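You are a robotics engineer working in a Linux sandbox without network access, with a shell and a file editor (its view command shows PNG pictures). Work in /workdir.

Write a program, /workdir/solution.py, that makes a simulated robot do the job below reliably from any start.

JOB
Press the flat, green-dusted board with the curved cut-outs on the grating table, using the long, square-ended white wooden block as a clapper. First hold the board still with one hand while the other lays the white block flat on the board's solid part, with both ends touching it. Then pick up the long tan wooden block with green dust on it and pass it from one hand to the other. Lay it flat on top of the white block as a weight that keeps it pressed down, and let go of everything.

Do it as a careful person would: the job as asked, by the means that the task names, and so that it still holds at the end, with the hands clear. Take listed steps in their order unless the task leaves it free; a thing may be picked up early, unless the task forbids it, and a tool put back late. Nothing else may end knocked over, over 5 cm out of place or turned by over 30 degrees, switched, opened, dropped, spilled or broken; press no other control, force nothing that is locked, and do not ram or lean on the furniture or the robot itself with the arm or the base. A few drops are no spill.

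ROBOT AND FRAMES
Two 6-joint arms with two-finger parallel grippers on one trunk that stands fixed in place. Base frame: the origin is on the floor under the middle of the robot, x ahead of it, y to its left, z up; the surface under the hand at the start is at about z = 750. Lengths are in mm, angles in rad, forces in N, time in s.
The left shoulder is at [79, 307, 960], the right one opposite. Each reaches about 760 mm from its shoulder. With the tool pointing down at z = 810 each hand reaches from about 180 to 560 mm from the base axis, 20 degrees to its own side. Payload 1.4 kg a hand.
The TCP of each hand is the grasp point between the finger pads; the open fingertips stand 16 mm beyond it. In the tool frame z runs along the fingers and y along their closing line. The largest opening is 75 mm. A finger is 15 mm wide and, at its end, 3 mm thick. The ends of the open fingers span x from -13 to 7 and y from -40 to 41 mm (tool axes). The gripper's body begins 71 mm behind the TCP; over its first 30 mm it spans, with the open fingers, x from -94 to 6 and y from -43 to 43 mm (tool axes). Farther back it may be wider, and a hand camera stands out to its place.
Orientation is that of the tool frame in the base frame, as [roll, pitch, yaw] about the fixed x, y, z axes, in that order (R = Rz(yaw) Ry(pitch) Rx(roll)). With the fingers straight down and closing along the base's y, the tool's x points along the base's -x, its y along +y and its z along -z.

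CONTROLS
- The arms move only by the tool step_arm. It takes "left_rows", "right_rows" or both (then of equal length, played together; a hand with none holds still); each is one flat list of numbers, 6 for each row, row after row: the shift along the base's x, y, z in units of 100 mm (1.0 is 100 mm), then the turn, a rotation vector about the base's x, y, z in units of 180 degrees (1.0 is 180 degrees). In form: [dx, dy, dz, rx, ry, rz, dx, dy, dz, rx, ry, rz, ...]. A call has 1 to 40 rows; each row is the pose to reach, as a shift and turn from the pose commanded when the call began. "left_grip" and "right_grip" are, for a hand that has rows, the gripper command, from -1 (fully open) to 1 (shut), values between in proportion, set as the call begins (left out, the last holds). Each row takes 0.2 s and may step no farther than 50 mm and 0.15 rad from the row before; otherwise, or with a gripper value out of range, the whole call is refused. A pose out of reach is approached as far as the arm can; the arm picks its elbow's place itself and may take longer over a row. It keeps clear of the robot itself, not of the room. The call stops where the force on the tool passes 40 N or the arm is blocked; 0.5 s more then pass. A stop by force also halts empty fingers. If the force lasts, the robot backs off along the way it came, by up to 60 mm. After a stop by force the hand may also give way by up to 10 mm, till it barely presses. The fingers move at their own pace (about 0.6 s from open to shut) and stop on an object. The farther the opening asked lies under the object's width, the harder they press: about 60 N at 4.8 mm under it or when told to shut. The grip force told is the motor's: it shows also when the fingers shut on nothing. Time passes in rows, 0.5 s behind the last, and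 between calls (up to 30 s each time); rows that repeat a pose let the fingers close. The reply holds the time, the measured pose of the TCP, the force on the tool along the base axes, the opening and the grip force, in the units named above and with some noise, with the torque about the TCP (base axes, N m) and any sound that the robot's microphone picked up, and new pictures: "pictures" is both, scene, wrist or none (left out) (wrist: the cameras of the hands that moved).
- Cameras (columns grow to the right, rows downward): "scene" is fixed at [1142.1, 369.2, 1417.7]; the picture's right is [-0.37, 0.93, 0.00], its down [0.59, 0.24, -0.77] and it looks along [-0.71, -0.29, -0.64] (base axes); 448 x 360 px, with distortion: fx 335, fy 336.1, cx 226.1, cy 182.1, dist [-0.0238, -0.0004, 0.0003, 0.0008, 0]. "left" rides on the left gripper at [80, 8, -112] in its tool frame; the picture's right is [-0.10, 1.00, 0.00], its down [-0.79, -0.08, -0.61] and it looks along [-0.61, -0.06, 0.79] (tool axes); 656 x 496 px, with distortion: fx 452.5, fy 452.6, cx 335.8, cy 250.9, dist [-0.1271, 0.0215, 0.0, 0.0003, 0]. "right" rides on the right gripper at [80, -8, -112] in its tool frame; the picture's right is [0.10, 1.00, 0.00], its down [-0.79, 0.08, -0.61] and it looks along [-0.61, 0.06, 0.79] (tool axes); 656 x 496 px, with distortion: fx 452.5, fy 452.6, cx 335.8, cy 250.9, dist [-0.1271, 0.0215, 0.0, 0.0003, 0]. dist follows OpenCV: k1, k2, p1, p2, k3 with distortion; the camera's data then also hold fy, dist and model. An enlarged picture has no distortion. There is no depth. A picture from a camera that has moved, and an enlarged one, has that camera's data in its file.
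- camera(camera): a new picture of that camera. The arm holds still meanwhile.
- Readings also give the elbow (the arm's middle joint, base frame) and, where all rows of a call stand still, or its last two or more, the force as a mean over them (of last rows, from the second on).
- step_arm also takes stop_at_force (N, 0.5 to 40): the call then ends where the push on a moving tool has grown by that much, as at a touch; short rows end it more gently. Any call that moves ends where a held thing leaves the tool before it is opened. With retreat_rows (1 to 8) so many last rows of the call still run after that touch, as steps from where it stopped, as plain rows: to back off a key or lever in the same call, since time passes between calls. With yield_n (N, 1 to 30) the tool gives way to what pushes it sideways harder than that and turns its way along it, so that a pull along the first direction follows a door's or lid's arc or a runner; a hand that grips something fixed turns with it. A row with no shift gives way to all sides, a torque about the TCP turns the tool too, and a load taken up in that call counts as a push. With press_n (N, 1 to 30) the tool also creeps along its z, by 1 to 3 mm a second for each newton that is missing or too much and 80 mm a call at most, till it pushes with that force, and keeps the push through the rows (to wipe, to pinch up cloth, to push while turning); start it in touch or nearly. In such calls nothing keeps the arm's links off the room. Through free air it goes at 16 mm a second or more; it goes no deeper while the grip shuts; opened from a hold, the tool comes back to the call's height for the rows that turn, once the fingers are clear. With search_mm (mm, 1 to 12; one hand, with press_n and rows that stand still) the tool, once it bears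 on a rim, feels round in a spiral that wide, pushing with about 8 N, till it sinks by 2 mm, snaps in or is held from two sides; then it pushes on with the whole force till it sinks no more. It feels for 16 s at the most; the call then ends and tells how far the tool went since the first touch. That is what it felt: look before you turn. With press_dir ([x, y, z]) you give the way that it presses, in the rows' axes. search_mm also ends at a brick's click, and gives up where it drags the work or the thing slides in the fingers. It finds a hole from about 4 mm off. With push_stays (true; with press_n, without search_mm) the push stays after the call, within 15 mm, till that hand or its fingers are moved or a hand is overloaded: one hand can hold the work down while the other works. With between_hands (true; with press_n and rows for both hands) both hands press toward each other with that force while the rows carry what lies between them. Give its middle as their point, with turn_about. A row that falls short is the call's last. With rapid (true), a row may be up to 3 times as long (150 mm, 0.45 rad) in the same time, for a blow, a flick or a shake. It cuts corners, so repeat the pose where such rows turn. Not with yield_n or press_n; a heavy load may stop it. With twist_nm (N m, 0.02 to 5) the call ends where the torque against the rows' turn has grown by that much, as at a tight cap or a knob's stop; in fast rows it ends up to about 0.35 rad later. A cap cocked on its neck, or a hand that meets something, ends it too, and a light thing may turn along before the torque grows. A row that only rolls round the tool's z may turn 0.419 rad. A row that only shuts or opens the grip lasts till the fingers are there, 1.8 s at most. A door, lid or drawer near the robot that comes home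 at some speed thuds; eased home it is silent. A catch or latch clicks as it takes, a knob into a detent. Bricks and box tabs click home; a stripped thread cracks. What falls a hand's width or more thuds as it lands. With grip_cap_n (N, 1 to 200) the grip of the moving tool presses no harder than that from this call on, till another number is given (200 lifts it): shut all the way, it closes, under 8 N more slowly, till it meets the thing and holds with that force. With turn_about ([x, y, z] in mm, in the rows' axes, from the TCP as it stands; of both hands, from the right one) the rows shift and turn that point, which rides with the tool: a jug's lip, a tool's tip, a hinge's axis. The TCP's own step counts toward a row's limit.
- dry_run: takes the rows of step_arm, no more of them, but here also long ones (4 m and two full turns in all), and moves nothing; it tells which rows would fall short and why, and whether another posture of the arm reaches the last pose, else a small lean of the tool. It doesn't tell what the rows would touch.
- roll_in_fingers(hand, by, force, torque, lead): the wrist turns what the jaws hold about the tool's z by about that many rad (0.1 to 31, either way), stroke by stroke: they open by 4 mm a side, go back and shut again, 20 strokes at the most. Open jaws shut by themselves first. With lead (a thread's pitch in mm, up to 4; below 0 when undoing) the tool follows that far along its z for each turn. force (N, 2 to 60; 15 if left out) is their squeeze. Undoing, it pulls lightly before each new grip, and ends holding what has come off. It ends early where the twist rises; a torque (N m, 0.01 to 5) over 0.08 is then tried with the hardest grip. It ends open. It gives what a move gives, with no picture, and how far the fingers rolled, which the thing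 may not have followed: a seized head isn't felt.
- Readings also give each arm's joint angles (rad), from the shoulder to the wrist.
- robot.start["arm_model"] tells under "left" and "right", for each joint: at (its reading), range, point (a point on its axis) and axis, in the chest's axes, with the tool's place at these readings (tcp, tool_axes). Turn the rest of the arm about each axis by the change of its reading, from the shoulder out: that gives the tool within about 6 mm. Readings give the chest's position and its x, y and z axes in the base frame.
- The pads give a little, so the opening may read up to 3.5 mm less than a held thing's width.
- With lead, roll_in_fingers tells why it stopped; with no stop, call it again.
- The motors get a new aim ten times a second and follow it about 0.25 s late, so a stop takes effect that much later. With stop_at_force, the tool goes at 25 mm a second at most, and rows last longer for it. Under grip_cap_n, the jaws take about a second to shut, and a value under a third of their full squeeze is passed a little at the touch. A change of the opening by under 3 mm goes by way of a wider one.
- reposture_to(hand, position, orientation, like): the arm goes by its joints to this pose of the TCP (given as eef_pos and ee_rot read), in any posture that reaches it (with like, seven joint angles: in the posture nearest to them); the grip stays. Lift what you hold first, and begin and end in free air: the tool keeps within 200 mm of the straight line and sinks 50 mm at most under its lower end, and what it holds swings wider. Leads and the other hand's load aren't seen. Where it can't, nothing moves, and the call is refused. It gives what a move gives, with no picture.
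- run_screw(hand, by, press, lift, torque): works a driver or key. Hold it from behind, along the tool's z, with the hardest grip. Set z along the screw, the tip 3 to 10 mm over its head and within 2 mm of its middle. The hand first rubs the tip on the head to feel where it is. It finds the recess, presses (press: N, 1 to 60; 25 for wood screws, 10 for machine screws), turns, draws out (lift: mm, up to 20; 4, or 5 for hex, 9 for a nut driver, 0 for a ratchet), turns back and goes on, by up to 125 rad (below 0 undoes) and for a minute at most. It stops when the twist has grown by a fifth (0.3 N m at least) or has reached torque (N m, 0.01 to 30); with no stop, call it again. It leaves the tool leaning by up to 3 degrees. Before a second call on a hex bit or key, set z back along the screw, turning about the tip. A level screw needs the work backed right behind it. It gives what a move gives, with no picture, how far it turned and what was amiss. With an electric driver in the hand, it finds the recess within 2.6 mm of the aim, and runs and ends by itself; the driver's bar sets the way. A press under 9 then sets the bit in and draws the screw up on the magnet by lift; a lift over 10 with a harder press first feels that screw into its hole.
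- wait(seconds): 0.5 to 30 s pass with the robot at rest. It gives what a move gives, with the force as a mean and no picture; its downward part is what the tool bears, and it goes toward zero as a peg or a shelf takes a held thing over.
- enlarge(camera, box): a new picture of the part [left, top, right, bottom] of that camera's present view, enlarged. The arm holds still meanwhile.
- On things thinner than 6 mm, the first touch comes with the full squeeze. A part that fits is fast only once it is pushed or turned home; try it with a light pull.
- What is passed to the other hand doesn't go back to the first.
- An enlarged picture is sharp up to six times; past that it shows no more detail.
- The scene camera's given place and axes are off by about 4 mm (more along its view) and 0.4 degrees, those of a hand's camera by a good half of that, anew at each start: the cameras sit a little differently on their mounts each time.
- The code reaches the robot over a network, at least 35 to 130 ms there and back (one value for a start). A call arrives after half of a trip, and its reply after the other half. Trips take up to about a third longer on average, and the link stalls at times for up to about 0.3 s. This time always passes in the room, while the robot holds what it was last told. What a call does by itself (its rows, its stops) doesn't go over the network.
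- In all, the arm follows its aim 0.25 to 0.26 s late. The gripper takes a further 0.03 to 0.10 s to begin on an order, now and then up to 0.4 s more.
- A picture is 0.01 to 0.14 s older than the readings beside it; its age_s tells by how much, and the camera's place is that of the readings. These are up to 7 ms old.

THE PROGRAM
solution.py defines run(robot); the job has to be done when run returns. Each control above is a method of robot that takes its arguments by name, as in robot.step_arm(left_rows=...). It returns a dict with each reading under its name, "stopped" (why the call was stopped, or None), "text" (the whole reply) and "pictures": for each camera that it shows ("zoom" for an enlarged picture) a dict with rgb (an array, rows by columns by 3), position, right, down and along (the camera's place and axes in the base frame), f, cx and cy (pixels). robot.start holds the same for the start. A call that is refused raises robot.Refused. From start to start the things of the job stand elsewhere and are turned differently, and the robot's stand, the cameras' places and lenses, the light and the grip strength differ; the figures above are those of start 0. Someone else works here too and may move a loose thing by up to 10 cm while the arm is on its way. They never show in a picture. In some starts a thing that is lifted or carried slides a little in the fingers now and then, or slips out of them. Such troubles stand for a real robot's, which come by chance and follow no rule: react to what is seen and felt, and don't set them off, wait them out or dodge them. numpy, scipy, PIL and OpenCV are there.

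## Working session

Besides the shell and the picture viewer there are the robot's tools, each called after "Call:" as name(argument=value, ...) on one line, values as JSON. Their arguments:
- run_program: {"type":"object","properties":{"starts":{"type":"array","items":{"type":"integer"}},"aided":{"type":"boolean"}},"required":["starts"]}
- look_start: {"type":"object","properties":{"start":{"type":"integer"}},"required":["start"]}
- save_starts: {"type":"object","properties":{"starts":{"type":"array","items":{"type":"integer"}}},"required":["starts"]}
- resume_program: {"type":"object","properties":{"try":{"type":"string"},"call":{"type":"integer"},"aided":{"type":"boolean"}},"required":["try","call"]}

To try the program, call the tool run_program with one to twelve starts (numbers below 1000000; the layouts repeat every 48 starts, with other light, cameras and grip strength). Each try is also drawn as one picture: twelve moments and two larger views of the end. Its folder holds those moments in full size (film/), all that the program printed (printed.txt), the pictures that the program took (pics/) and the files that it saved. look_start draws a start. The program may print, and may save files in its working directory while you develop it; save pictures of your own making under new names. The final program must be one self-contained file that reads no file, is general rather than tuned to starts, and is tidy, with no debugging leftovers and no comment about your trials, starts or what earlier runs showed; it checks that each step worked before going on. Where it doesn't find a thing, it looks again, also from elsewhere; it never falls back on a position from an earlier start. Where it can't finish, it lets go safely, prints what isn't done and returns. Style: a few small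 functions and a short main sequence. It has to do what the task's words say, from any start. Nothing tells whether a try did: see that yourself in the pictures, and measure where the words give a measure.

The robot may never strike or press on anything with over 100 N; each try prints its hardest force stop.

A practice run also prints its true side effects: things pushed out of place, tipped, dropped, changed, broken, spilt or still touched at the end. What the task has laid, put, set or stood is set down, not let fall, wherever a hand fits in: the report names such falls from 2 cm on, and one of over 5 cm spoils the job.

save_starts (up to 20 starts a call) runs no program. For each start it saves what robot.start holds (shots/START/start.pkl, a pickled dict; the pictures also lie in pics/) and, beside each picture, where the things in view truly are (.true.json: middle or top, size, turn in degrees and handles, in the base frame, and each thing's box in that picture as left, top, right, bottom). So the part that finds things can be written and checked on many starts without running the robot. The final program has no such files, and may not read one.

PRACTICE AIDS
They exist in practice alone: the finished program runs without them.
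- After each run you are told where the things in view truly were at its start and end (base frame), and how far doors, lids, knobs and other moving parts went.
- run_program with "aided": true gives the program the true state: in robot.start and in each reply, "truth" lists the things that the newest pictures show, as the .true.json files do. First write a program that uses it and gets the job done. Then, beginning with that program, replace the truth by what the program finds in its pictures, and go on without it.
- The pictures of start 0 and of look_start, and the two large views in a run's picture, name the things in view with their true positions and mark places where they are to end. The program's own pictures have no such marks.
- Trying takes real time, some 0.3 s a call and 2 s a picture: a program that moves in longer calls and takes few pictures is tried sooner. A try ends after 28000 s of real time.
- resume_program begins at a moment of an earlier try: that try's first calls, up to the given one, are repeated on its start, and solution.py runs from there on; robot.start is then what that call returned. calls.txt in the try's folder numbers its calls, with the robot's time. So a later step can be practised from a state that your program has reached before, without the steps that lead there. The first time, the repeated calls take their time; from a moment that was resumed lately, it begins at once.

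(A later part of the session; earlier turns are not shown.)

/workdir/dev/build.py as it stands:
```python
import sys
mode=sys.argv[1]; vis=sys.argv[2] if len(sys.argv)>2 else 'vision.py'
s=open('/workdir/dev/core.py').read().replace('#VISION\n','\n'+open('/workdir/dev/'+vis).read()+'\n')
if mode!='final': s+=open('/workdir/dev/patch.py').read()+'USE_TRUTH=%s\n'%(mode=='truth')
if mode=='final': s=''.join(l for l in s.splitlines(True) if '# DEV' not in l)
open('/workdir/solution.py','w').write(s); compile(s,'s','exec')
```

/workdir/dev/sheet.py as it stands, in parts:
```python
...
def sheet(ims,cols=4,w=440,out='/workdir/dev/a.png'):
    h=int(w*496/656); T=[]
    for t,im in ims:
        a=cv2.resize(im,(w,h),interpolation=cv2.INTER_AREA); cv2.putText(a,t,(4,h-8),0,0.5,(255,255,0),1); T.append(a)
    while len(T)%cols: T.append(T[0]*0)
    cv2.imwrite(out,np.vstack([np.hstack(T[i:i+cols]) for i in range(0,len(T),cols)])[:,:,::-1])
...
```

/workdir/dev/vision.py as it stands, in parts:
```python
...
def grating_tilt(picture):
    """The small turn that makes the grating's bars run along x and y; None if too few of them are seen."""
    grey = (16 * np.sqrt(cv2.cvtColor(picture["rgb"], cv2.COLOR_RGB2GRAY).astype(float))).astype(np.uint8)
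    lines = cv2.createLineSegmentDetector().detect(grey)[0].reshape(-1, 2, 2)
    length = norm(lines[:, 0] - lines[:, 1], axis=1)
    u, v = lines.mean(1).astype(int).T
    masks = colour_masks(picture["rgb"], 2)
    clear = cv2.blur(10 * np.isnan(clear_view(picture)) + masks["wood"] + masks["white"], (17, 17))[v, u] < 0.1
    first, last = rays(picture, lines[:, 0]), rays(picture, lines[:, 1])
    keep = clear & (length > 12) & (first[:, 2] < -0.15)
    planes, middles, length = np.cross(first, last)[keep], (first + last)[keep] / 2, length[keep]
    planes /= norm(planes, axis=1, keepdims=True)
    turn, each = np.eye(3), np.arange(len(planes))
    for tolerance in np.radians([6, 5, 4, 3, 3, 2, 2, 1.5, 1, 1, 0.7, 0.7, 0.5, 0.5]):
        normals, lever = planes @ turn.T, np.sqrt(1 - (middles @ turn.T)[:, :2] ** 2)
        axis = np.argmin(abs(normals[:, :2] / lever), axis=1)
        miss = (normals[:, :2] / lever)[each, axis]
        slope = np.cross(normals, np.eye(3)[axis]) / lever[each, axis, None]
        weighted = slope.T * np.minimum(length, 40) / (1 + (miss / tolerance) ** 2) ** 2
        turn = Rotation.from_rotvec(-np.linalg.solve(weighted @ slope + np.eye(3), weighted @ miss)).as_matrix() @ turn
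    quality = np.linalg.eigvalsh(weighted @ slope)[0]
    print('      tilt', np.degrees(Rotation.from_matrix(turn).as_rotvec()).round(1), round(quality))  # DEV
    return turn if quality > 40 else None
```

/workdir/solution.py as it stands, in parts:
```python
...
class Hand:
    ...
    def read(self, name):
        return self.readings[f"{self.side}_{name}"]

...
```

```bash
cd /workdir/dev; python3 - <<'E'
s=open('vision.py').read()
s=s.replace("    u, v = lines.mean(1).astype(int).T\n","    u, v = np.minimum(lines.mean(1).astype(int), np.array(grey.shape[::-1]) - 1).T\n")
open('vision.py','w').write(s.rstrip('\n')+'\n')
E
python3 build.py final; cd ..; sed -n 238,660p solution.py
```

```text
        weighted = slope.T * np.minimum(length, 40) / (1 + (miss / tolerance) ** 2) ** 2
        turn = Rotation.from_rotvec(-np.linalg.solve(weighted @ slope + np.eye(3), weighted @ miss)).as_matrix() @ turn
    quality = np.linalg.eigvalsh(weighted @ slope)[0]
    return turn if quality > 40 else None


# ---------------------------------------------------------------- moving

# Corners of the gripper's body and of one finger, in the hand's frame.
BODY = [(x, y, z) for x in (-6, 94) for y in (-60, 60) for z in (68, 100)]
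FINGER = np.array([(-7, 0, -16), (13, 4, -16), (-12, 0, 65), (-12, 23, 65), (90, 0, 71), (90, 23, 71)])


class Hand:
    """One arm, with the block it holds (load), that block's pose in it (grasp) and its readings' error (tilt)."""

    def __init__(self, robot, side, readings):
        self.robot, self.side, self.readings = robot, side, readings
        self.sign = 1 if side == "left" else -1
        self.tilt = np.eye(3)
        self.load, self.grasp, self.has_held, self.balks = None, None, set(), 0

    def read(self, name):
        return self.readings[f"{self.side}_{name}"]

    @property
    def pose(self):
        pose = frame(*self.read("eef_pos"))
        pose[:3, :3] = self.tilt @ Rotation.from_euler("xyz", self.read("ee_rot")).as_matrix() @ np.diag([-1, 1, -1])
        return pose

    def outward(self, pose):
        """Heading from the arm's foot to a pose."""
        return np.degrees(np.arctan2(pose[1, 3] - 300 * self.sign, pose[0, 3] - 60))

    def rows(self, goals, stride, swing):
        """step_arm rows through these poses, each of at most stride mm and swing degrees."""
        here, rows = self.pose, []
        last = parts(here)
        for goal in map(parts, goals):
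            way = goal - last
            count = int(max(norm(way[:3]) / stride, norm(way[3:]) / swing)) + 1
            for share in np.arange(1, count + 1) / count:
                pose = frame(*(last + share * way))
                turn = Rotation.from_matrix(pose[:3, :3] @ here[:3, :3].T).as_rotvec()
                rows.append(np.r_[(pose - here)[:3, 3] / 100, self.tilt.T @ turn / np.pi])
            last = goal
        return np.array(rows)

    def step(self, rows, **options):
        reply = self.robot.step_arm(**{f"{self.side}_rows": np.ravel(rows).tolist()}, **options)
        self.readings.update(reply)
        if self.load and not self.gripping():
            raise Trouble(f"the {self.load.name} is not in the {self.side} hand")
        return reply["stopped"]

    def reaches(self, *goals):
        rows = self.rows(goals, 40, 8)
        return "every row is in reach" in self.robot.dry_run(**{f"{self.side}_rows": rows.ravel().tolist()})["text"]

    def move(self, *goals, stride=35):
        rows = self.rows(goals, stride, 7)
        stopped = self.step(rows[:40])
        if stopped:
            raise Trouble(f"the {self.side} hand was stopped: {stopped}")
        if len(rows) > 40:
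            self.move(goals[-1], stride=stride)

    def settle(self, goal):
        """Go gently to a pose near by, and take out what the soft joints leave over."""
        for _ in range(4):
            self.step(self.rows([goal], 10, 4)[:40], stop_at_force=20)
            off = parts(inv(goal) @ self.pose)
            if norm(off[:3]) < 3 and norm(off[3:]) < 1.5:
                return
        if norm(off[:3]) > 10:
            self.balks += 1
            raise Trouble(f"the {self.side} hand does not get to its place")

    def bear_down(self, force, **options):
        """Creep down until the fingertips or their load rest on something."""
        for _ in range(10):
            height = self.pose[2, 3]
            self.step(np.zeros((10, 6)), press_n=force, press_dir=[0, 0, -1], **options)
            if height - self.pose[2, 3] < 2.5:
                return
        raise Trouble(f"the {self.side} hand meets nothing below it")

    def fingers(self, command):
        self.step(np.zeros(6), **{f"{self.side}_grip": command})

    def release(self):
        self.load = None
        self.fingers(-1)

    def gripping(self):
        return 38 < self.read("grip_width") < 57 and self.read("gripper_force") > 10

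    def look(self):
        """A picture from this hand; the grating in it shows how the hand is truly turned."""
        picture = dict(self.robot.camera(camera=self.side)["pictures"][self.side])
        pose, half = self.pose, self.read("grip_width") / 2
        pose[:3, :3] = self.tilt.T @ pose[:3, :3]
        picture["hidden"] = [silhouette(picture, pose, BODY)]
        picture["hidden"] += [silhouette(picture, pose, (FINGER + (0, half, 0)) * (1, s, 1)) for s in (1, -1)]
        if self.load:
            picture["hidden"].append(silhouette(picture, pose @ self.grasp, self.load.corners * 1.05))
        tilt = grating_tilt(picture)
        if tilt is not None:
            self.tilt = tilt
        for axis in ("right", "down", "along"):
            picture[axis] = self.tilt @ picture[axis]
        picture["position"] = pose[:3, 3] + self.tilt @ (picture["position"] - pose[:3, 3])
        return picture

    def take(self, block, pose):
        """Shut the fingers on a block, which they centre and square up."""
        along, _, up, _, pitch, _ = parts(inv(self.pose) @ pose)
        self.load, self.grasp = block, frame(along, 0, up, pitch=pitch)
        block.last_seen = None
        self.fingers(1)
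        self.has_held.add(block)
        self.balks = 0

    def check_load(self):
        """The held block's pose. At a steep lean only its end is in view, so the pinched spot is taken as known."""
        picture = self.look()
        along, _, up, _, pitch, _ = parts(self.grasp)
        guess = self.pose @ frame(along, 0, up, pitch=pitch)
        picture["hidden"] = picture["hidden"][:1]
        spread = (20, 5, 22, 2, 32, 2) if pitch < 36 else (4, 5, 0, 2, 32, 2)
        seen = find(0.2, picture, self.load, guess, spread, (inv(guess) @ self.pose)[:3, 3])
        if seen is not None:
            self.grasp = inv(self.pose) @ seen
        return self.pose @ self.grasp

    def carry(self, place, stride=25):
        self.move(place @ inv(self.grasp), stride=stride)

    def lift(self):
        x, y, _, heading, *_ = parts(self.pose @ self.grasp)
        self.carry(frame(x, y, CARRY_HEIGHT + 10, heading), stride=20)

    def put_down(self):
        self.bear_down(4)
        self.park()

    def park(self):
        """Let go, draw back along the fingers, then go up and aside."""
        self.load = None
        if 3 < self.read("grip_width") < 72:
            self.release()
        back = self.pose @ frame(z=np.clip(950 - self.pose[2, 3], 0, 70))
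        self.move(back, raised(back, max(900 - back[2, 3], 0)), stride=20)
        self.move(frame(320, 380 * self.sign, 990))


# ---------------------------------------------------------------- the job

STRIP = frame(-65, 122, (BOARD.height + WHITE.height) / 2, -6)  # the white block on the board's solid long side
ON_TOP = frame(z=(WHITE.height + DUSTY.height) / 2)
HOLD_SPOT = frame(-205, -100)
HANDOVER = frame(370, -90, CARRY_HEIGHT, 90)
WAITING = frame(-20, -25, 80)  # a carried block, from the place where it is to lie
TOLERANCE = np.array([13, 6, 1, 3, 1, 1])  # of a laid block, in the order of parts()

# Ways to hold a block, best first: the hand, then the arguments of grip_on().
GRIPS = [("left", 30, 45), ("left", 22, 45), ("right", 28, 60), ("right", 21, 63), ("right", 8, 74), ("right", 0, 76),
         ("right", 8, 60), ("right", 0, 60), ("left", 40, 45), ("left", 10, 45), ("right", 0, 52)]
GRIPS += [("right", 0, 66, roll) for roll in (8, -8, 13, -13)]


def grip_on(lean, offset, roll=0):
    """The hand's pose on a block: behind the middle and leaning back, which leaves room for the other hand."""
    return frame(-offset, 0, 4 + abs(roll) / 2, pitch=-lean, roll=roll)


def overhang(lean):
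    """How far a leaning gripper stands out ahead of its TCP."""
    return 94 * np.cos(np.radians(lean)) - 48 * np.sin(np.radians(lean))


def lookouts(hands):
    """Pictures of the table from above, taken by these hands."""
    for hand in hands:
        for y, heading in ((380, 0), (140, -10)):
            hand.move(frame(290, y * hand.sign, 1000, heading * hand.sign))
            yield hand.look()
        hand.park()


def locate(left, right, thing):
    """Where a thing was last seen; if it is lost, the scene camera and the hands' cameras search in turn."""
    if thing.last_seen is None:
        if thing.misses % 2:
            pictures = lookouts(hand for hand in (left, right) if not hand.load)
        else:
            pictures = [left.robot.camera(camera="scene")["pictures"]["scene"]]
        score, pose = max((fit(picture, thing, *thing.area) for picture in pictures), key=lambda found: found[0])
        thing.note(pose if score > 0.15 else None)
    return thing.last_seen


def confirm(hand, thing, expected, within=25):
    """A thing's pose as the hand's camera shows it now, which has to be near the expected one."""
    thing.note(find(0.28, hand.look(), thing, expected, thing.leeway))
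    if apart(thing.last_seen, expected) > within:
        raise Trouble(f"the {thing.name} is not where it was expected")
    return thing.last_seen


def grips_in_reach(hands, pose):
    """Best first: a hand that reaches the block, the block's pose from the end to hold it by, and the grip on it."""
    for margin, (side, *style) in product((18, 0), GRIPS):
        for hand in (hand for hand in hands if hand.side == side):
            near_end, grip = aligned(pose, hand.outward(pose)), grip_on(*style)
            for end in (near_end, near_end @ frame(heading=180)):
                if hand.reaches(raised(end @ grip, 110), frame(-margin, 0, -10) @ end @ grip):
                    yield hand, end, grip


def check_hold(hand):
    """A block that has swung down in the fingers is lowered about its low end, to be picked up afresh."""
    x, y, _, heading, pitch, _ = parts(hand.check_load() @ frame(90))
    if pitch > 18:
        hand.carry(frame(x, y, TABLE + 48, heading) @ frame(-115), stride=10)
        hand.put_down()
        raise Trouble(f"the block swung down in the {hand.side} hand")


def pick(hands, block, pose):
    """Come down on the block, looking again at each stage in case it is moved, and lift it."""
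    failed_grips = sum(hand.balks for hand in hands)
    options = list(islice(grips_in_reach(hands, pose), failed_grips + 1))
    if not options:
        block.note(None, "is out of reach")
    hand, pose, grip = options[-1]
    hand.release()
    hand.move(raised(pose @ grip, 110))
    pose = confirm(hand, block, pose, within=40)
    hand.move(raised(pose @ grip, 65))
    for height in (48, 0):
        pose = confirm(hand, block, pose)
        hand.settle(raised(pose @ grip, height))
    hand.take(block, pose)
    hand.lift()
    check_hold(hand)


def pass_over(right, left):
    """The right hand holds its block out across the robot, and the left takes it from the other end."""
    block = right.load
    left.release()
    for _ in range(2):
        right.carry(HANDOVER)
        check_hold(right)
    along, _, _, _, pitch, _ = parts(inv(right.grasp))
    taken = along + overhang(-pitch) + 10
    lean = next((lean for lean in (30, 34, 38) if taken + overhang(lean) < 76), 42)
    grip = grip_on(lean, np.clip(taken + overhang(lean), 45, 90))
    pose = aligned(right.pose @ right.grasp, -90)
    for back, up in ((60, 45), (35, 20)):
        left.move(pose @ frame(-back, 0, up) @ grip)
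        pose = find(0.28, left.look(), block, pose, (35, 25, 20, 8, 12, 3))
        if pose is None or not right.gripping():
            raise Trouble(f"the left hand does not see the {block.name} in the right hand")
    left.settle(pose @ grip)
    left.take(block, pose)
    right.park()
    left.lift()
    check_hold(left)


def fetch(left, right, block, hands):
    """Get a block into the left hand, the one that reaches the board's solid side."""
    if not (left.load or right.load):
        pick([left] if block in left.has_held else hands, block, locate(left, right, block))
    if right.load:
        pass_over(right, left)


def hold_board(hand, board):
    """Press the shut fingertips on the board's near corner, and keep them there."""
    def touch():
        spot = board @ HOLD_SPOT
        return frame(*spot[:2, 3], TABLE + BOARD.height, hand.outward(spot), -25) @ frame(z=16)

    hand.fingers(1)
    hand.move(raised(touch(), 150) @ frame(pitch=10))
    board = confirm(hand, BOARD, board, within=30)
    hand.move(raised(touch(), 45))
    confirm(hand, BOARD, board)
    hand.settle(raised(touch(), 18))
    hand.bear_down(10, push_stays=True)
    if not -8 < hand.pose[2, 3] - touch()[2, 3] < 22:
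        raise Trouble("the fingertips did not come to rest on the board")
    confirm(hand, BOARD, board)


def sight(robot, thing, guess, within):
    """A thing's pose in a close-up from the scene camera; height and tilt, which that cannot tell, stay as guessed."""
    view = robot.start["pictures"]["scene"]
    size, half = view["rgb"].shape[1::-1], np.array([90, 72])
    middle = np.ravel(pixels(view, camera_axes(view) @ (guess[:3, 3:] - view["position"][:, None])))
    middle = np.clip(middle, half, size - half).astype(int)
    close_up = robot.enlarge(camera="scene", box=np.r_[middle - half, middle + half].tolist())["pictures"]["zoom"]
    pose = find(0.2, close_up, thing, guess, (within, within, 0, 10, 0, 0))
    if pose is None:
        thing.note(None, "is not where the scene camera should show it")
    return pose


def survey(left, right, thing, above_table):
    """The scene camera's view of a thing to lay a block on."""
    x, y, _, heading, *_ = parts(aligned(locate(left, right, thing), 0))
    return sight(left.robot, thing, frame(x, y, TABLE + above_table + thing.height / 2, heading), 55)


def lies_right(robot, block, place, slack):
    """Whether a block lies in its place, and the shift from it to that place."""
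    shift = inv(sight(robot, block, place, 25)) @ place
    return np.all(abs(parts(shift)) < slack * TOLERANCE), shift


def take_aim(hand, place):
    """Hover over a place that the scene camera has seen, and find out where the hand's own readings put it."""
    aim = place
    for height, within in ((45, 45), (20, 25)):
        hand.carry(raised(aim, height), stride=20)
        held = hand.check_load()
        aim = held @ inv(sight(hand.robot, hand.load, place @ inv(aim) @ held, within)) @ place
    return aim


def set_down(hand, place):
    """Lower the held block until it rests, and let go only when it is seen to lie flat in its place."""
    hand.check_load()
    block, aim = hand.load, take_aim(hand, place)
    for slack in (1, 1.2, 1.4, 1.5):
        hand.settle(aim @ frame(-6, 0, 10) @ inv(hand.grasp))
        hand.bear_down(4)
        x, y, z, heading, pitch, _ = parts(hand.check_load())
        in_place, shift = lies_right(hand.robot, block, place, slack)
        aim = frame(x, y, z, heading) @ shift
        if in_place and abs(pitch) < 4.5 * slack:
            break
        hand.carry(frame(x, y, z + 35, heading, pitch), stride=15)
        hand.carry(raised(aim, 25), stride=15)
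        hand.check_load()
    else:
        raise Trouble(f"the {block.name} does not come to rest in its place")
    block.last_seen = block.laid_at = place
    hand.release()
    hand.move(raised(hand.pose, 80), stride=15)
    if not lies_right(hand.robot, block, place, 1.8)[0]:
        raise Trouble(f"the {block.name} did not stay in its place")


def lay_clapper(left, right):
    """lay the white block on the board while the board is held"""
    board = locate(left, right, BOARD)
    fetch(left, right, WHITE, (left, right))
    left.carry(survey(left, right, BOARD, 0) @ STRIP @ WAITING)
    hold_board(right, board)
    set_down(left, survey(left, right, BOARD, 0) @ STRIP)


def lay_weight(left, right):
    """pass the dusty block between the hands and lay it on the white block"""
    fetch(left, right, DUSTY, (right,))
    left.carry(aligned(HANDOVER, -90))
    clapper = survey(left, right, WHITE, BOARD.height)
    if apart(clapper, WHITE.laid_at) > 35:
        raise Trouble("the white block no longer lies where it was laid")
    left.carry(clapper @ ON_TOP @ WAITING)
    set_down(left, clapper @ ON_TOP)


def make_room(left, right):
    """Park the empty hands, and lift what a hand still holds."""
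    for hand in sorted((right, left), key=Hand.gripping):
        if hand.load and hand.gripping():
            hand.lift()
        else:
            hand.park()


def let_go(left, right):
    """set down what is still held and draw both hands clear"""
    for hand in (hand for hand in (left, right) if hand.load):
        hand.put_down()


def persist(step, left, right):
    """Run a step from a clear start, again and again until its checks pass; tells whether they did."""
    for _ in range(14):
        try:
            make_room(left, right)
            step(left, right)
            return True
        except (Trouble, left.robot.Refused) as trouble:
            print(f"Trouble: {trouble}.")
    return False


def run(robot):
    readings = dict(robot.start)
    left, right = Hand(robot, "left", readings), Hand(robot, "right", readings)
    to_do = [lay_clapper, lay_weight]
    while to_do and persist(to_do[0], left, right):
        to_do.pop(0)
    if not persist(let_go, left, right):
        to_do.append(let_go)
    for step in to_do:
        print(f"Not done: {step.__doc__}.")
```

Call:
run_program(starts=[100,101,102,103,104,105,106,107,108,109,110,111])

```text
start 100: the program ran to its end; ended at 267 s after 159 calls; force stops 0; side effects: none; picture: runs/027_start100/film.png
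truly, at the start (base frame, mm): routed offcut middle [584.0, 40.0, 761.0], turned 180.0 degrees; white wooden block middle [385.0, -240.0, 774.0], turned 179.0 degrees; dusty wooden block middle [448.0, -428.0, 772.0], turned 161.0 degrees; thin wooden sliver middle [476.0, -69.0, 764.0], turned 180.0 degrees
truly, at the end (base frame, mm): routed offcut middle [584.0, 40.0, 761.0], turned 180.0 degrees; white wooden block middle [518.0, 163.0, 796.0], turned -6.0 degrees; dusty wooden block middle [515.0, 164.0, 842.0], turned -6.0 degrees; wood file middle [484.0, -664.0, 765.0], turned -81.0 degrees; white foam scrap middle [563.0, -594.0, 764.0], turned -168.0 degrees; thin wooden sliver middle [476.0, -69.0, 764.0], turned 180.0 degrees; medium hex key middle [403.0, -746.0, 754.0], turned -174.0 degrees
Trouble: the dusty block is not in the right hand.

start 101: the program ran to its end; ended at 202 s after 120 calls; force stops 0; side effects: none; picture: runs/027_start101/film.png
truly, at the start (base frame, mm): routed offcut middle [613.0, 107.0, 761.0], turned 180.0 degrees; white wooden block middle [306.0, -133.0, 774.0], turned -170.0 degrees; dusty wooden block middle [350.0, -299.0, 772.0], turned 54.0 degrees; thin wooden sliver middle [498.0, 60.0, 764.0], turned 180.0 degrees; wood file middle [513.0, -598.0, 765.0], turned -81.0 degrees; white foam scrap middle [592.0, -528.0, 764.0], turned -168.0 degrees
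truly, at the end (base frame, mm): routed offcut middle [613.0, 107.0, 761.0], turned 180.0 degrees; white wooden block middle [539.0, 233.0, 796.0], turned 173.0 degrees; dusty wooden block middle [532.0, 234.0, 842.0], turned 172.0 degrees; wood file middle [513.0, -598.0, 765.0], turned -81.0 degrees; white foam scrap middle [592.0, -528.0, 764.0], turned -168.0 degrees; medium hex key middle [432.0, -680.0, 754.0], turned -174.0 degrees; steel rule middle [336.0, -722.0, 751.0], turned 94.0 degrees; thin wooden sliver middle [498.0, 60.0, 764.0], turned 180.0 degrees
Trouble: the white block is not where it was expected.

start 102: the program ran to its end; ended at 228 s after 144 calls; force stops 0; side effects: none; picture: runs/027_start102/film.png
truly, at the start (base frame, mm): routed offcut middle [634.0, 8.0, 761.0], turned 180.0 degrees; white wooden block middle [343.0, -214.0, 774.0], turned 179.0 degrees; dusty wooden block middle [369.0, -340.0, 772.0], turned 154.0 degrees; thin wooden sliver middle [526.0, -83.0, 764.0], turned 180.0 degrees; wood file middle [534.0, -697.0, 765.0], turned -81.0 degrees
truly, at the end (base frame, mm): routed offcut middle [634.0, 8.0, 761.0], turned 180.0 degrees; white wooden block middle [558.0, 134.0, 796.0], turned -7.0 degrees; dusty wooden block middle [545.0, 140.0, 842.0], turned -6.0 degrees; wood file middle [534.0, -697.0, 765.0], turned -81.0 degrees; thin wooden sliver middle [526.0, -83.0, 764.0], turned 180.0 degrees; white foam scrap middle [613.0, -627.0, 764.0], turned -168.0 degrees
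Trouble: the white block is not where it was expected.

start 103: the program ran to its end; ended at 244 s after 147 calls; force stops 0; side effects: none; picture: runs/027_start103/film.png
truly, at the start (base frame, mm): routed offcut middle [622.0, 107.0, 761.0], turned 180.0 degrees; white wooden block middle [491.0, -173.0, 774.0], turned 176.0 degrees; dusty wooden block middle [362.0, -278.0, 772.0], turned 12.0 degrees; thin wooden sliver middle [491.0, 40.0, 764.0], turned 180.0 degrees; wood file middle [542.0, -598.0, 765.0], turned -81.0 degrees
truly, at the end (base frame, mm): routed offcut middle [622.0, 107.0, 761.0], turned 180.0 degrees; white wooden block middle [560.0, 236.0, 796.0], turned -7.0 degrees; dusty wooden block middle [564.0, 239.0, 842.0], turned 173.0 degrees; wood file middle [542.0, -598.0, 765.0], turned -81.0 degrees; medium hex key middle [461.0, -680.0, 754.0], turned -174.0 degrees; white foam scrap middle [621.0, -528.0, 764.0], turned -168.0 degrees; steel rule middle [365.0, -722.0, 751.0], turned 94.0 degrees
Trouble: the white block is not where it was expected.

start 104: the program ran to its end; ended at 228 s after 139 calls; force stops 0; side effects: none; picture: runs/027_start104/film.png
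truly, at the start (base frame, mm): routed offcut middle [620.0, 57.0, 761.0], turned 180.0 degrees; white wooden block middle [372.0, -214.0, 774.0], turned 3.0 degrees; dusty wooden block middle [531.0, -338.0, 772.0], turned 1.0 degrees; thin wooden sliver middle [495.0, 5.0, 764.0], turned 180.0 degrees
truly, at the end (base frame, mm): routed offcut middle [620.0, 57.0, 761.0], turned 180.0 degrees; white wooden block middle [560.0, 187.0, 796.0], turned 173.0 degrees; dusty wooden block middle [566.0, 185.0, 842.0], turned 171.0 degrees; wood file middle [520.0, -648.0, 765.0], turned -81.0 degrees; white foam scrap middle [599.0, -578.0, 764.0], turned -168.0 degrees

start 105: the program ran to its end; ended at 187 s after 108 calls; force stops 0; side effects: none; picture: runs/027_start105/film.png
truly, at the start (base frame, mm): routed offcut middle [568.0, 167.0, 761.0], turned 180.0 degrees; white wooden block middle [283.0, -178.0, 774.0], turned -134.0 degrees; dusty wooden block middle [367.0, -330.0, 772.0], turned 5.0 degrees; thin wooden sliver middle [436.0, 90.0, 764.0], turned 180.0 degrees; wood file middle [486.0, -548.0, 765.0], turned -81.0 degrees; white foam scrap middle [565.0, -478.0, 764.0], turned -168.0 degrees
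truly, at the end (base frame, mm): routed offcut middle [568.0, 167.0, 761.0], turned 180.0 degrees; white wooden block middle [506.0, 295.0, 796.0], turned -7.0 degrees; dusty wooden block middle [511.0, 297.0, 842.0], turned 172.0 degrees; wood file middle [486.0, -548.0, 765.0], turned -81.0 degrees; medium hex key middle [405.0, -630.0, 754.0], turned -174.0 degrees; white foam scrap middle [565.0, -478.0, 764.0], turned -168.0 degrees; steel rule middle [309.0, -672.0, 751.0], turned 94.0 degrees; thin wooden sliver middle [436.0, 90.0, 764.0], turned 180.0 degrees

start 106: the program ran to its end; ended at 234 s after 160 calls; force stops 0; side effects: none; picture: runs/027_start106/film.png
truly, at the start (base frame, mm): routed offcut middle [616.0, 52.0, 761.0], turned 180.0 degrees; white wooden block middle [346.0, -203.0, 774.0], turned -168.0 degrees; dusty wooden block middle [317.0, -374.0, 772.0], turned -25.0 degrees; thin wooden sliver middle [487.0, -3.0, 764.0], turned 180.0 degrees
truly, at the end (base frame, mm): routed offcut middle [616.0, 52.0, 761.0], turned 180.0 degrees; white wooden block middle [549.0, 180.0, 796.0], turned -7.0 degrees; dusty wooden block middle [543.0, 181.0, 842.0], turned 173.0 degrees; wood file middle [524.0, -648.0, 765.0], turned -81.0 degrees; white foam scrap middle [603.0, -578.0, 764.0], turned -168.0 degrees; medium hex key middle [443.0, -730.0, 754.0], turned -174.0 degrees
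Trouble: the white block is not where it was expected.
Trouble: the white block is not where it was expected.

start 107: the program ran to its end; ended at 383 s after 679 calls; force stops 0; side effects: none; picture: runs/027_start107/film.png
truly, at the start (base frame, mm): routed offcut middle [627.0, 157.0, 761.0], turned 180.0 degrees; white wooden block middle [470.0, -66.0, 774.0], turned 4.0 degrees; dusty wooden block middle [289.0, -269.0, 772.0], turned 178.0 degrees; thin wooden sliver middle [496.0, 93.0, 764.0], turned 180.0 degrees
truly, at the end (base frame, mm): routed offcut middle [627.0, 157.0, 761.0], turned 180.0 degrees; white wooden block middle [565.0, 282.0, 796.0], turned -7.0 degrees; dusty wooden block middle [289.0, -269.0, 772.0], turned 178.0 degrees; wood file middle [546.0, -548.0, 765.0], turned -81.0 degrees; medium hex key middle [465.0, -630.0, 754.0], turned -174.0 degrees; steel rule middle [369.0, -672.0, 751.0], turned 94.0 degrees; white foam scrap middle [625.0, -478.0, 764.0], turned -168.0 degrees; thin wooden sliver middle [494.0, 104.0, 764.0], turned 178.0 degrees
Trouble: the dusty block is not where it was expected.
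Trouble: the dusty block is out of reach.
Trouble: the dusty block is not where it was expected.
Trouble: the dusty block is out of reach.
Trouble: the dusty block is not where it was expected.
Trouble: the dusty block is out of reach.
Trouble: the dusty block is not where it was expected.
Trouble: the dusty block is out of reach.
Trouble: the dusty block is not where it was expected.
Trouble: the dusty block is out of reach.
Trouble: the dusty block is not where it was expected.
Trouble: the dusty block is out of reach.
Trouble: the dusty block is not where it was expected.
Trouble: the dusty block is out of reach.
Not done: pass the dusty block between the hands and lay it on the white block.

start 108: the program ran to its end; ended at 195 s after 105 calls; force stops 0; side effects: none; picture: runs/027_start108/film.png
truly, at the start (base frame, mm): routed offcut middle [626.0, 107.0, 761.0], turned 180.0 degrees; white wooden block middle [398.0, -135.0, 774.0], turned 10.0 degrees; dusty wooden block middle [445.0, -301.0, 772.0], turned -139.0 degrees; thin wooden sliver middle [495.0, 40.0, 764.0], turned 180.0 degrees; wood file middle [546.0, -598.0, 765.0], turned -81.0 degrees
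truly, at the end (base frame, mm): routed offcut middle [626.0, 107.0, 761.0], turned 180.0 degrees; white wooden block middle [558.0, 238.0, 796.0], turned -6.0 degrees; dusty wooden block middle [556.0, 240.0, 842.0], turned -6.0 degrees; wood file middle [546.0, -598.0, 765.0], turned -81.0 degrees; medium hex key middle [465.0, -680.0, 754.0], turned -174.0 degrees; white foam scrap middle [625.0, -528.0, 764.0], turned -168.0 degrees; steel rule middle [369.0, -722.0, 751.0], turned 94.0 degrees; thin wooden sliver middle [492.0, 53.0, 764.0], turned 178.0 degrees

start 109: the program ran to its end; ended at 206 s after 117 calls; force stops 0; side effects: none; picture: runs/027_start109/film.png
truly, at the start (base frame, mm): routed offcut middle [705.0, 107.0, 761.0], turned 180.0 degrees; white wooden block middle [367.0, -23.0, 774.0], turned 89.0 degrees; dusty wooden block middle [571.0, -314.0, 772.0], turned 85.0 degrees; thin wooden sliver middle [598.0, 33.0, 767.0], turned 102.0 degrees
truly, at the end (base frame, mm): routed offcut middle [704.0, 107.0, 761.0], turned 180.0 degrees; white wooden block middle [642.0, 233.0, 796.0], turned 173.0 degrees; dusty wooden block middle [644.0, 234.0, 842.0], turned 173.0 degrees; wood file middle [605.0, -598.0, 765.0], turned -81.0 degrees; medium hex key middle [524.0, -680.0, 754.0], turned -174.0 degrees; steel rule middle [428.0, -722.0, 751.0], turned 94.0 degrees

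start 110: the program ran to its end; ended at 468 s after 277 calls; force stops 0; side effects: mdf offcut tipped; mdf offcut on the floor; mdf sliver on the floor; white block on the floor; mdf offcut was pushed out of place; mdf sliver was pushed out of place; picture: runs/027_start110/film.png
truly, at the start (base frame, mm): routed offcut middle [551.0, 152.0, 761.0], turned 180.0 degrees; white wooden block middle [288.0, -70.0, 774.0], turned 180.0 degrees; dusty wooden block middle [394.0, -242.0, 772.0], turned -149.0 degrees; thin wooden sliver middle [466.0, 97.0, 764.0], turned 180.0 degrees; wood file middle [442.0, -548.0, 765.0], turned -81.0 degrees; white foam scrap middle [521.0, -478.0, 764.0], turned -168.0 degrees
truly, at the end (base frame, mm): routed offcut middle [493.0, 411.0, 142.0], turned 163.0 degrees; white wooden block middle [633.0, 674.0, 25.0], turned -30.0 degrees; dusty wooden block middle [380.0, -100.0, 772.0], turned -90.0 degrees; wood file middle [442.0, -548.0, 765.0], turned -81.0 degrees; white foam scrap middle [521.0, -478.0, 764.0], turned -168.0 degrees; medium hex key middle [361.0, -630.0, 754.0], turned -174.0 degrees; steel rule middle [265.0, -672.0, 751.0], turned 94.0 degrees
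Trouble: the left hand does not see the dusty block in the right hand.
Trouble: the dusty block does not come to rest in its place.
Trouble: the white block is not where the scene camera should show it.
Trouble: the white block is not where the scene camera should show it.
Trouble: the white block is not to be seen.
Trouble: the white block is not where the scene camera should show it.
Trouble: the white block is not to be seen.
Trouble: the white block is not to be seen.
Trouble: the white block is not to be seen.
Trouble: the white block is not where the scene camera should show it.
Trouble: the white block is not to be seen.
Trouble: the white block is not where the scene camera should show it.
Trouble: the white block is not to be seen.
Trouble: the white block is not to be seen.
Not done: pass the dusty block between the hands and lay it on the white block.

start 111: the program ran to its end; ended at 244 s after 141 calls; force stops 0; side effects: none; picture: runs/027_start111/film.png
truly, at the start (base frame, mm): routed offcut middle [669.0, 107.0, 761.0], turned 180.0 degrees; white wooden block middle [390.0, -120.0, 774.0], turned 2.0 degrees; dusty wooden block middle [506.0, -346.0, 772.0], turned 36.0 degrees; thin wooden sliver middle [544.0, 55.0, 764.0], turned 180.0 degrees
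truly, at the end (base frame, mm): routed offcut middle [669.0, 107.0, 761.0], turned 180.0 degrees; white wooden block middle [602.0, 232.0, 796.0], turned -7.0 degrees; dusty wooden block middle [599.0, 234.0, 842.0], turned 173.0 degrees; wood file middle [569.0, -598.0, 765.0], turned -81.0 degrees; medium hex key middle [488.0, -680.0, 754.0], turned -174.0 degrees; steel rule middle [392.0, -722.0, 751.0], turned 94.0 degrees; white foam scrap middle [648.0, -528.0, 764.0], turned -168.0 degrees
Trouble: the board is not where it was expected.
Trouble: the board is not where it was expected.
Trouble: the board is not to be seen.
```

View /workdir/runs/027_start110/film.png

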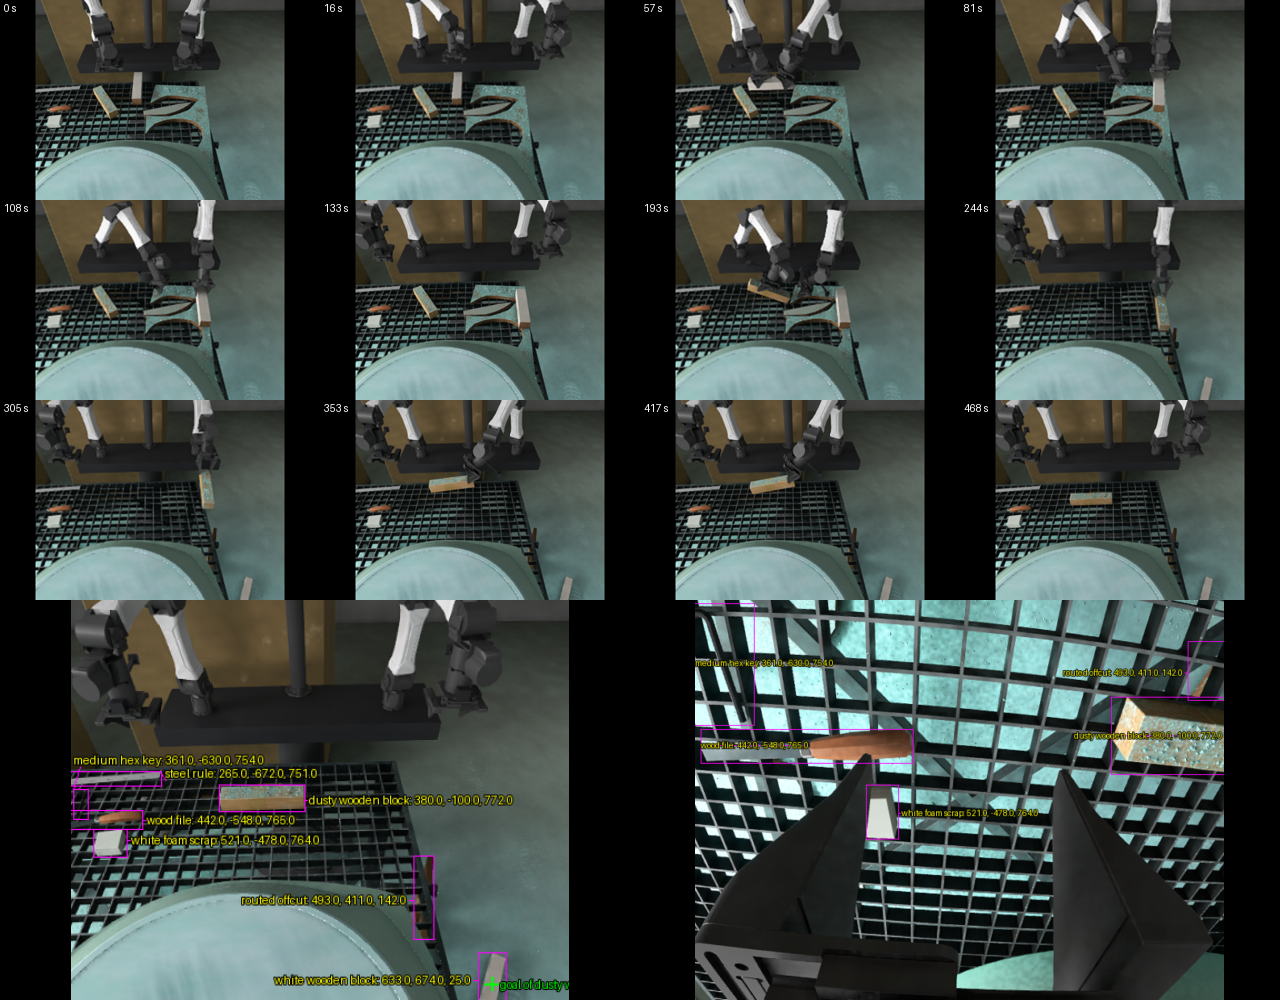

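```bash
cd /workdir/runs/027_start110; ls; ls pics | grep png | tr '\n' ' ' | cut -c1-2500; echo; ls film; sed -n 60,175p calls.txt | tr '\n' ';' | sed 's/ s /:/g; s/step_arm/S/g'
```

```text
calls.txt
film
film.png
pics
printed.txt
solution.py
000_left.png 000_right.png 000_scene.png 006_scene.png 007_scene.png 020_right.png 022_right.png 025_right.png 030_right.png 034_right.png 037_right.png 040_left.png 042_left.png 052_left.png 053_zoom.png 059_right.png 062_right.png 070_right.png 071_zoom.png 072_left.png 075_left.png 076_zoom.png 078_left.png 079_zoom.png 086_left.png 087_zoom.png 091_zoom.png 097_scene.png 101_right.png 104_right.png 106_right.png 111_right.png 115_right.png 117_right.png 119_left.png 126_right.png 129_right.png 131_left.png 133_left.png 143_left.png 145_zoom.png 148_left.png 150_left.png 151_zoom.png 153_left.png 154_zoom.png 163_left.png 164_zoom.png 167_left.png 174_left.png 175_zoom.png 178_left.png 185_left.png 186_zoom.png 189_left.png 196_left.png 197_zoom.png 200_left.png 206_zoom.png 212_right.png 214_right.png 218_zoom.png 223_scene.png 229_right.png 231_right.png 234_zoom.png 240_scene.png 246_right.png 248_right.png 256_scene.png 262_right.png 264_right.png 267_zoom.png 273_scene.png 279_right.png 281_right.png 284_zoom.png 290_scene.png 296_right.png 298_right.png 

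00_0s.png
01_16s.png
02_57s.png
03_81s.png
04_108s.png
05_133s.png
06_193s.png
07_244s.png
08_305s.png
09_353s.png
10_417s.png
11_468s.png
60 101.2:camera;61 103.4:enlarge;62 105.7:S;63 105.9:camera;64 107.4:enlarge;65 109.7:S;66 110.6:S;67 113.3:S;68 115.9:S;69 116.0:camera;70 117.9:enlarge;71 120.3:S;72 122.1:S;73 122.3:enlarge;74 125.8:S;75 129.1:S;76 130.8:S;77 132.8:S;78 133.0:camera;79 134.9:dry_run;80 136.3:S;81 138.2:S;82 138.3:camera;83 142.3:S;84 142.5:camera;85 147.2:S;86 147.3:camera;87 152.9:S;88 154.6:S;89 156.7:S;90 156.8:camera;91 159.3:S;92 161.7:S;93 161.9:camera;94 165.0:S;95 165.1:camera;96 169.9:S;97 170.1:camera;98 173.7:S;99 176.9:S;100 178.4:S;101 179.2:S;102 180.1:S;103 180.2:camera;104 183.1:S;105 183.2:camera;106 188.6:S;107 188.7:camera;108 192.8:S;109 192.9:camera;110 199.0:S;111 199.9:S;112 201.5:S;113 203.1:S;114 204.5:S;115 208.0:S;116 209.7:S;117 209.8:camera;118 213.1:S;119 213.2:enlarge;120 217.8:S;121 217.9:camera;122 221.4:S;123 221.6:camera;124 223.4:enlarge;125 226.0:S;126 226.2:camera;127 227.9:enlarge;128 230.2:S;129 232.9:S;130 235.5:S;131 238.2:S;132 240.8:S;133 243.6:S;134 243.7:camera;135 245.3:enlarge;136 248.0:S;137 249.0:S;138 249.2:camera;139 251.7:S;140 252.7:S;141 255.4:S;142 258.0:S;143 260.6:S;144 260.8:camera;145 262.2:enlarge;146 264.7:S;147 265.8:S;148 265.9:camera;149 268.6:S;150 269.6:S;151 272.2:S;152 274.9:S;153 277.5:S;154 277.7:camera;155 279.1:enlarge;156 281.6:S;157 282.6:S;158 282.8:camera;159 285.1:S;160 286.3:S;161 288.9:S;162 291.6:S;163 294.2:S;164 294.3:camera;165 296.2:enlarge;166 298.9:S;167 300.0:S;168 300.1:camera;169 302.9:S;170 303.8:S;171 305.4:S;172 308.7:S;173 308.8:enlarge;174 311.1:S;175 311.9:S;
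```

```bash
cd /workdir/dev; cat sheet.py; cat > pics.py <<'E'
import sys,glob,os,numpy as np
from PIL import Image
from sheet import sheet
run,lo,hi=sys.argv[1],int(sys.argv[2]),int(sys.argv[3])
fs=[f for f in sorted(glob.glob(f'/workdir/runs/{run}/pics/*.png')) if lo<=int(os.path.basename(f)[:3])<=hi]
sheet([(os.path.basename(f)[:-4],np.array(Image.open(f).convert('RGB'))) for f in fs][:30],int(sys.argv[4]) if len(sys.argv)>4 else 5,int(sys.argv[5]) if len(sys.argv)>5 else 350)
E
python3 pics.py 027_start110 101 164 5 350
```

```text
import pickle,cv2,numpy as np,sys
def sheet(ims,cols=4,w=440,out='/workdir/dev/a.png'):
    h=int(w*496/656); T=[]
    for t,im in ims:
        a=cv2.resize(im,(w,h),interpolation=cv2.INTER_AREA); cv2.putText(a,t,(4,h-8),0,0.5,(255,255,0),1); T.append(a)
    while len(T)%cols: T.append(T[0]*0)
    cv2.imwrite(out,np.vstack([np.hstack(T[i:i+cols]) for i in range(0,len(T),cols)])[:,:,::-1])
if __name__=='__main__':
    L=pickle.load(open(f'/workdir/runs/{sys.argv[1]}/log.pkl','rb'))
    ims=[(f'{i} {t} {c}',p['rgb']) for i,(t,r) in enumerate(L) if i for c,p in r.get('pictures',{}).items()]
    sel=eval(sys.argv[2]) if len(sys.argv)>2 else range(len(ims))
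    print(len(ims)); sheet([ims[i] for i in sel])
```

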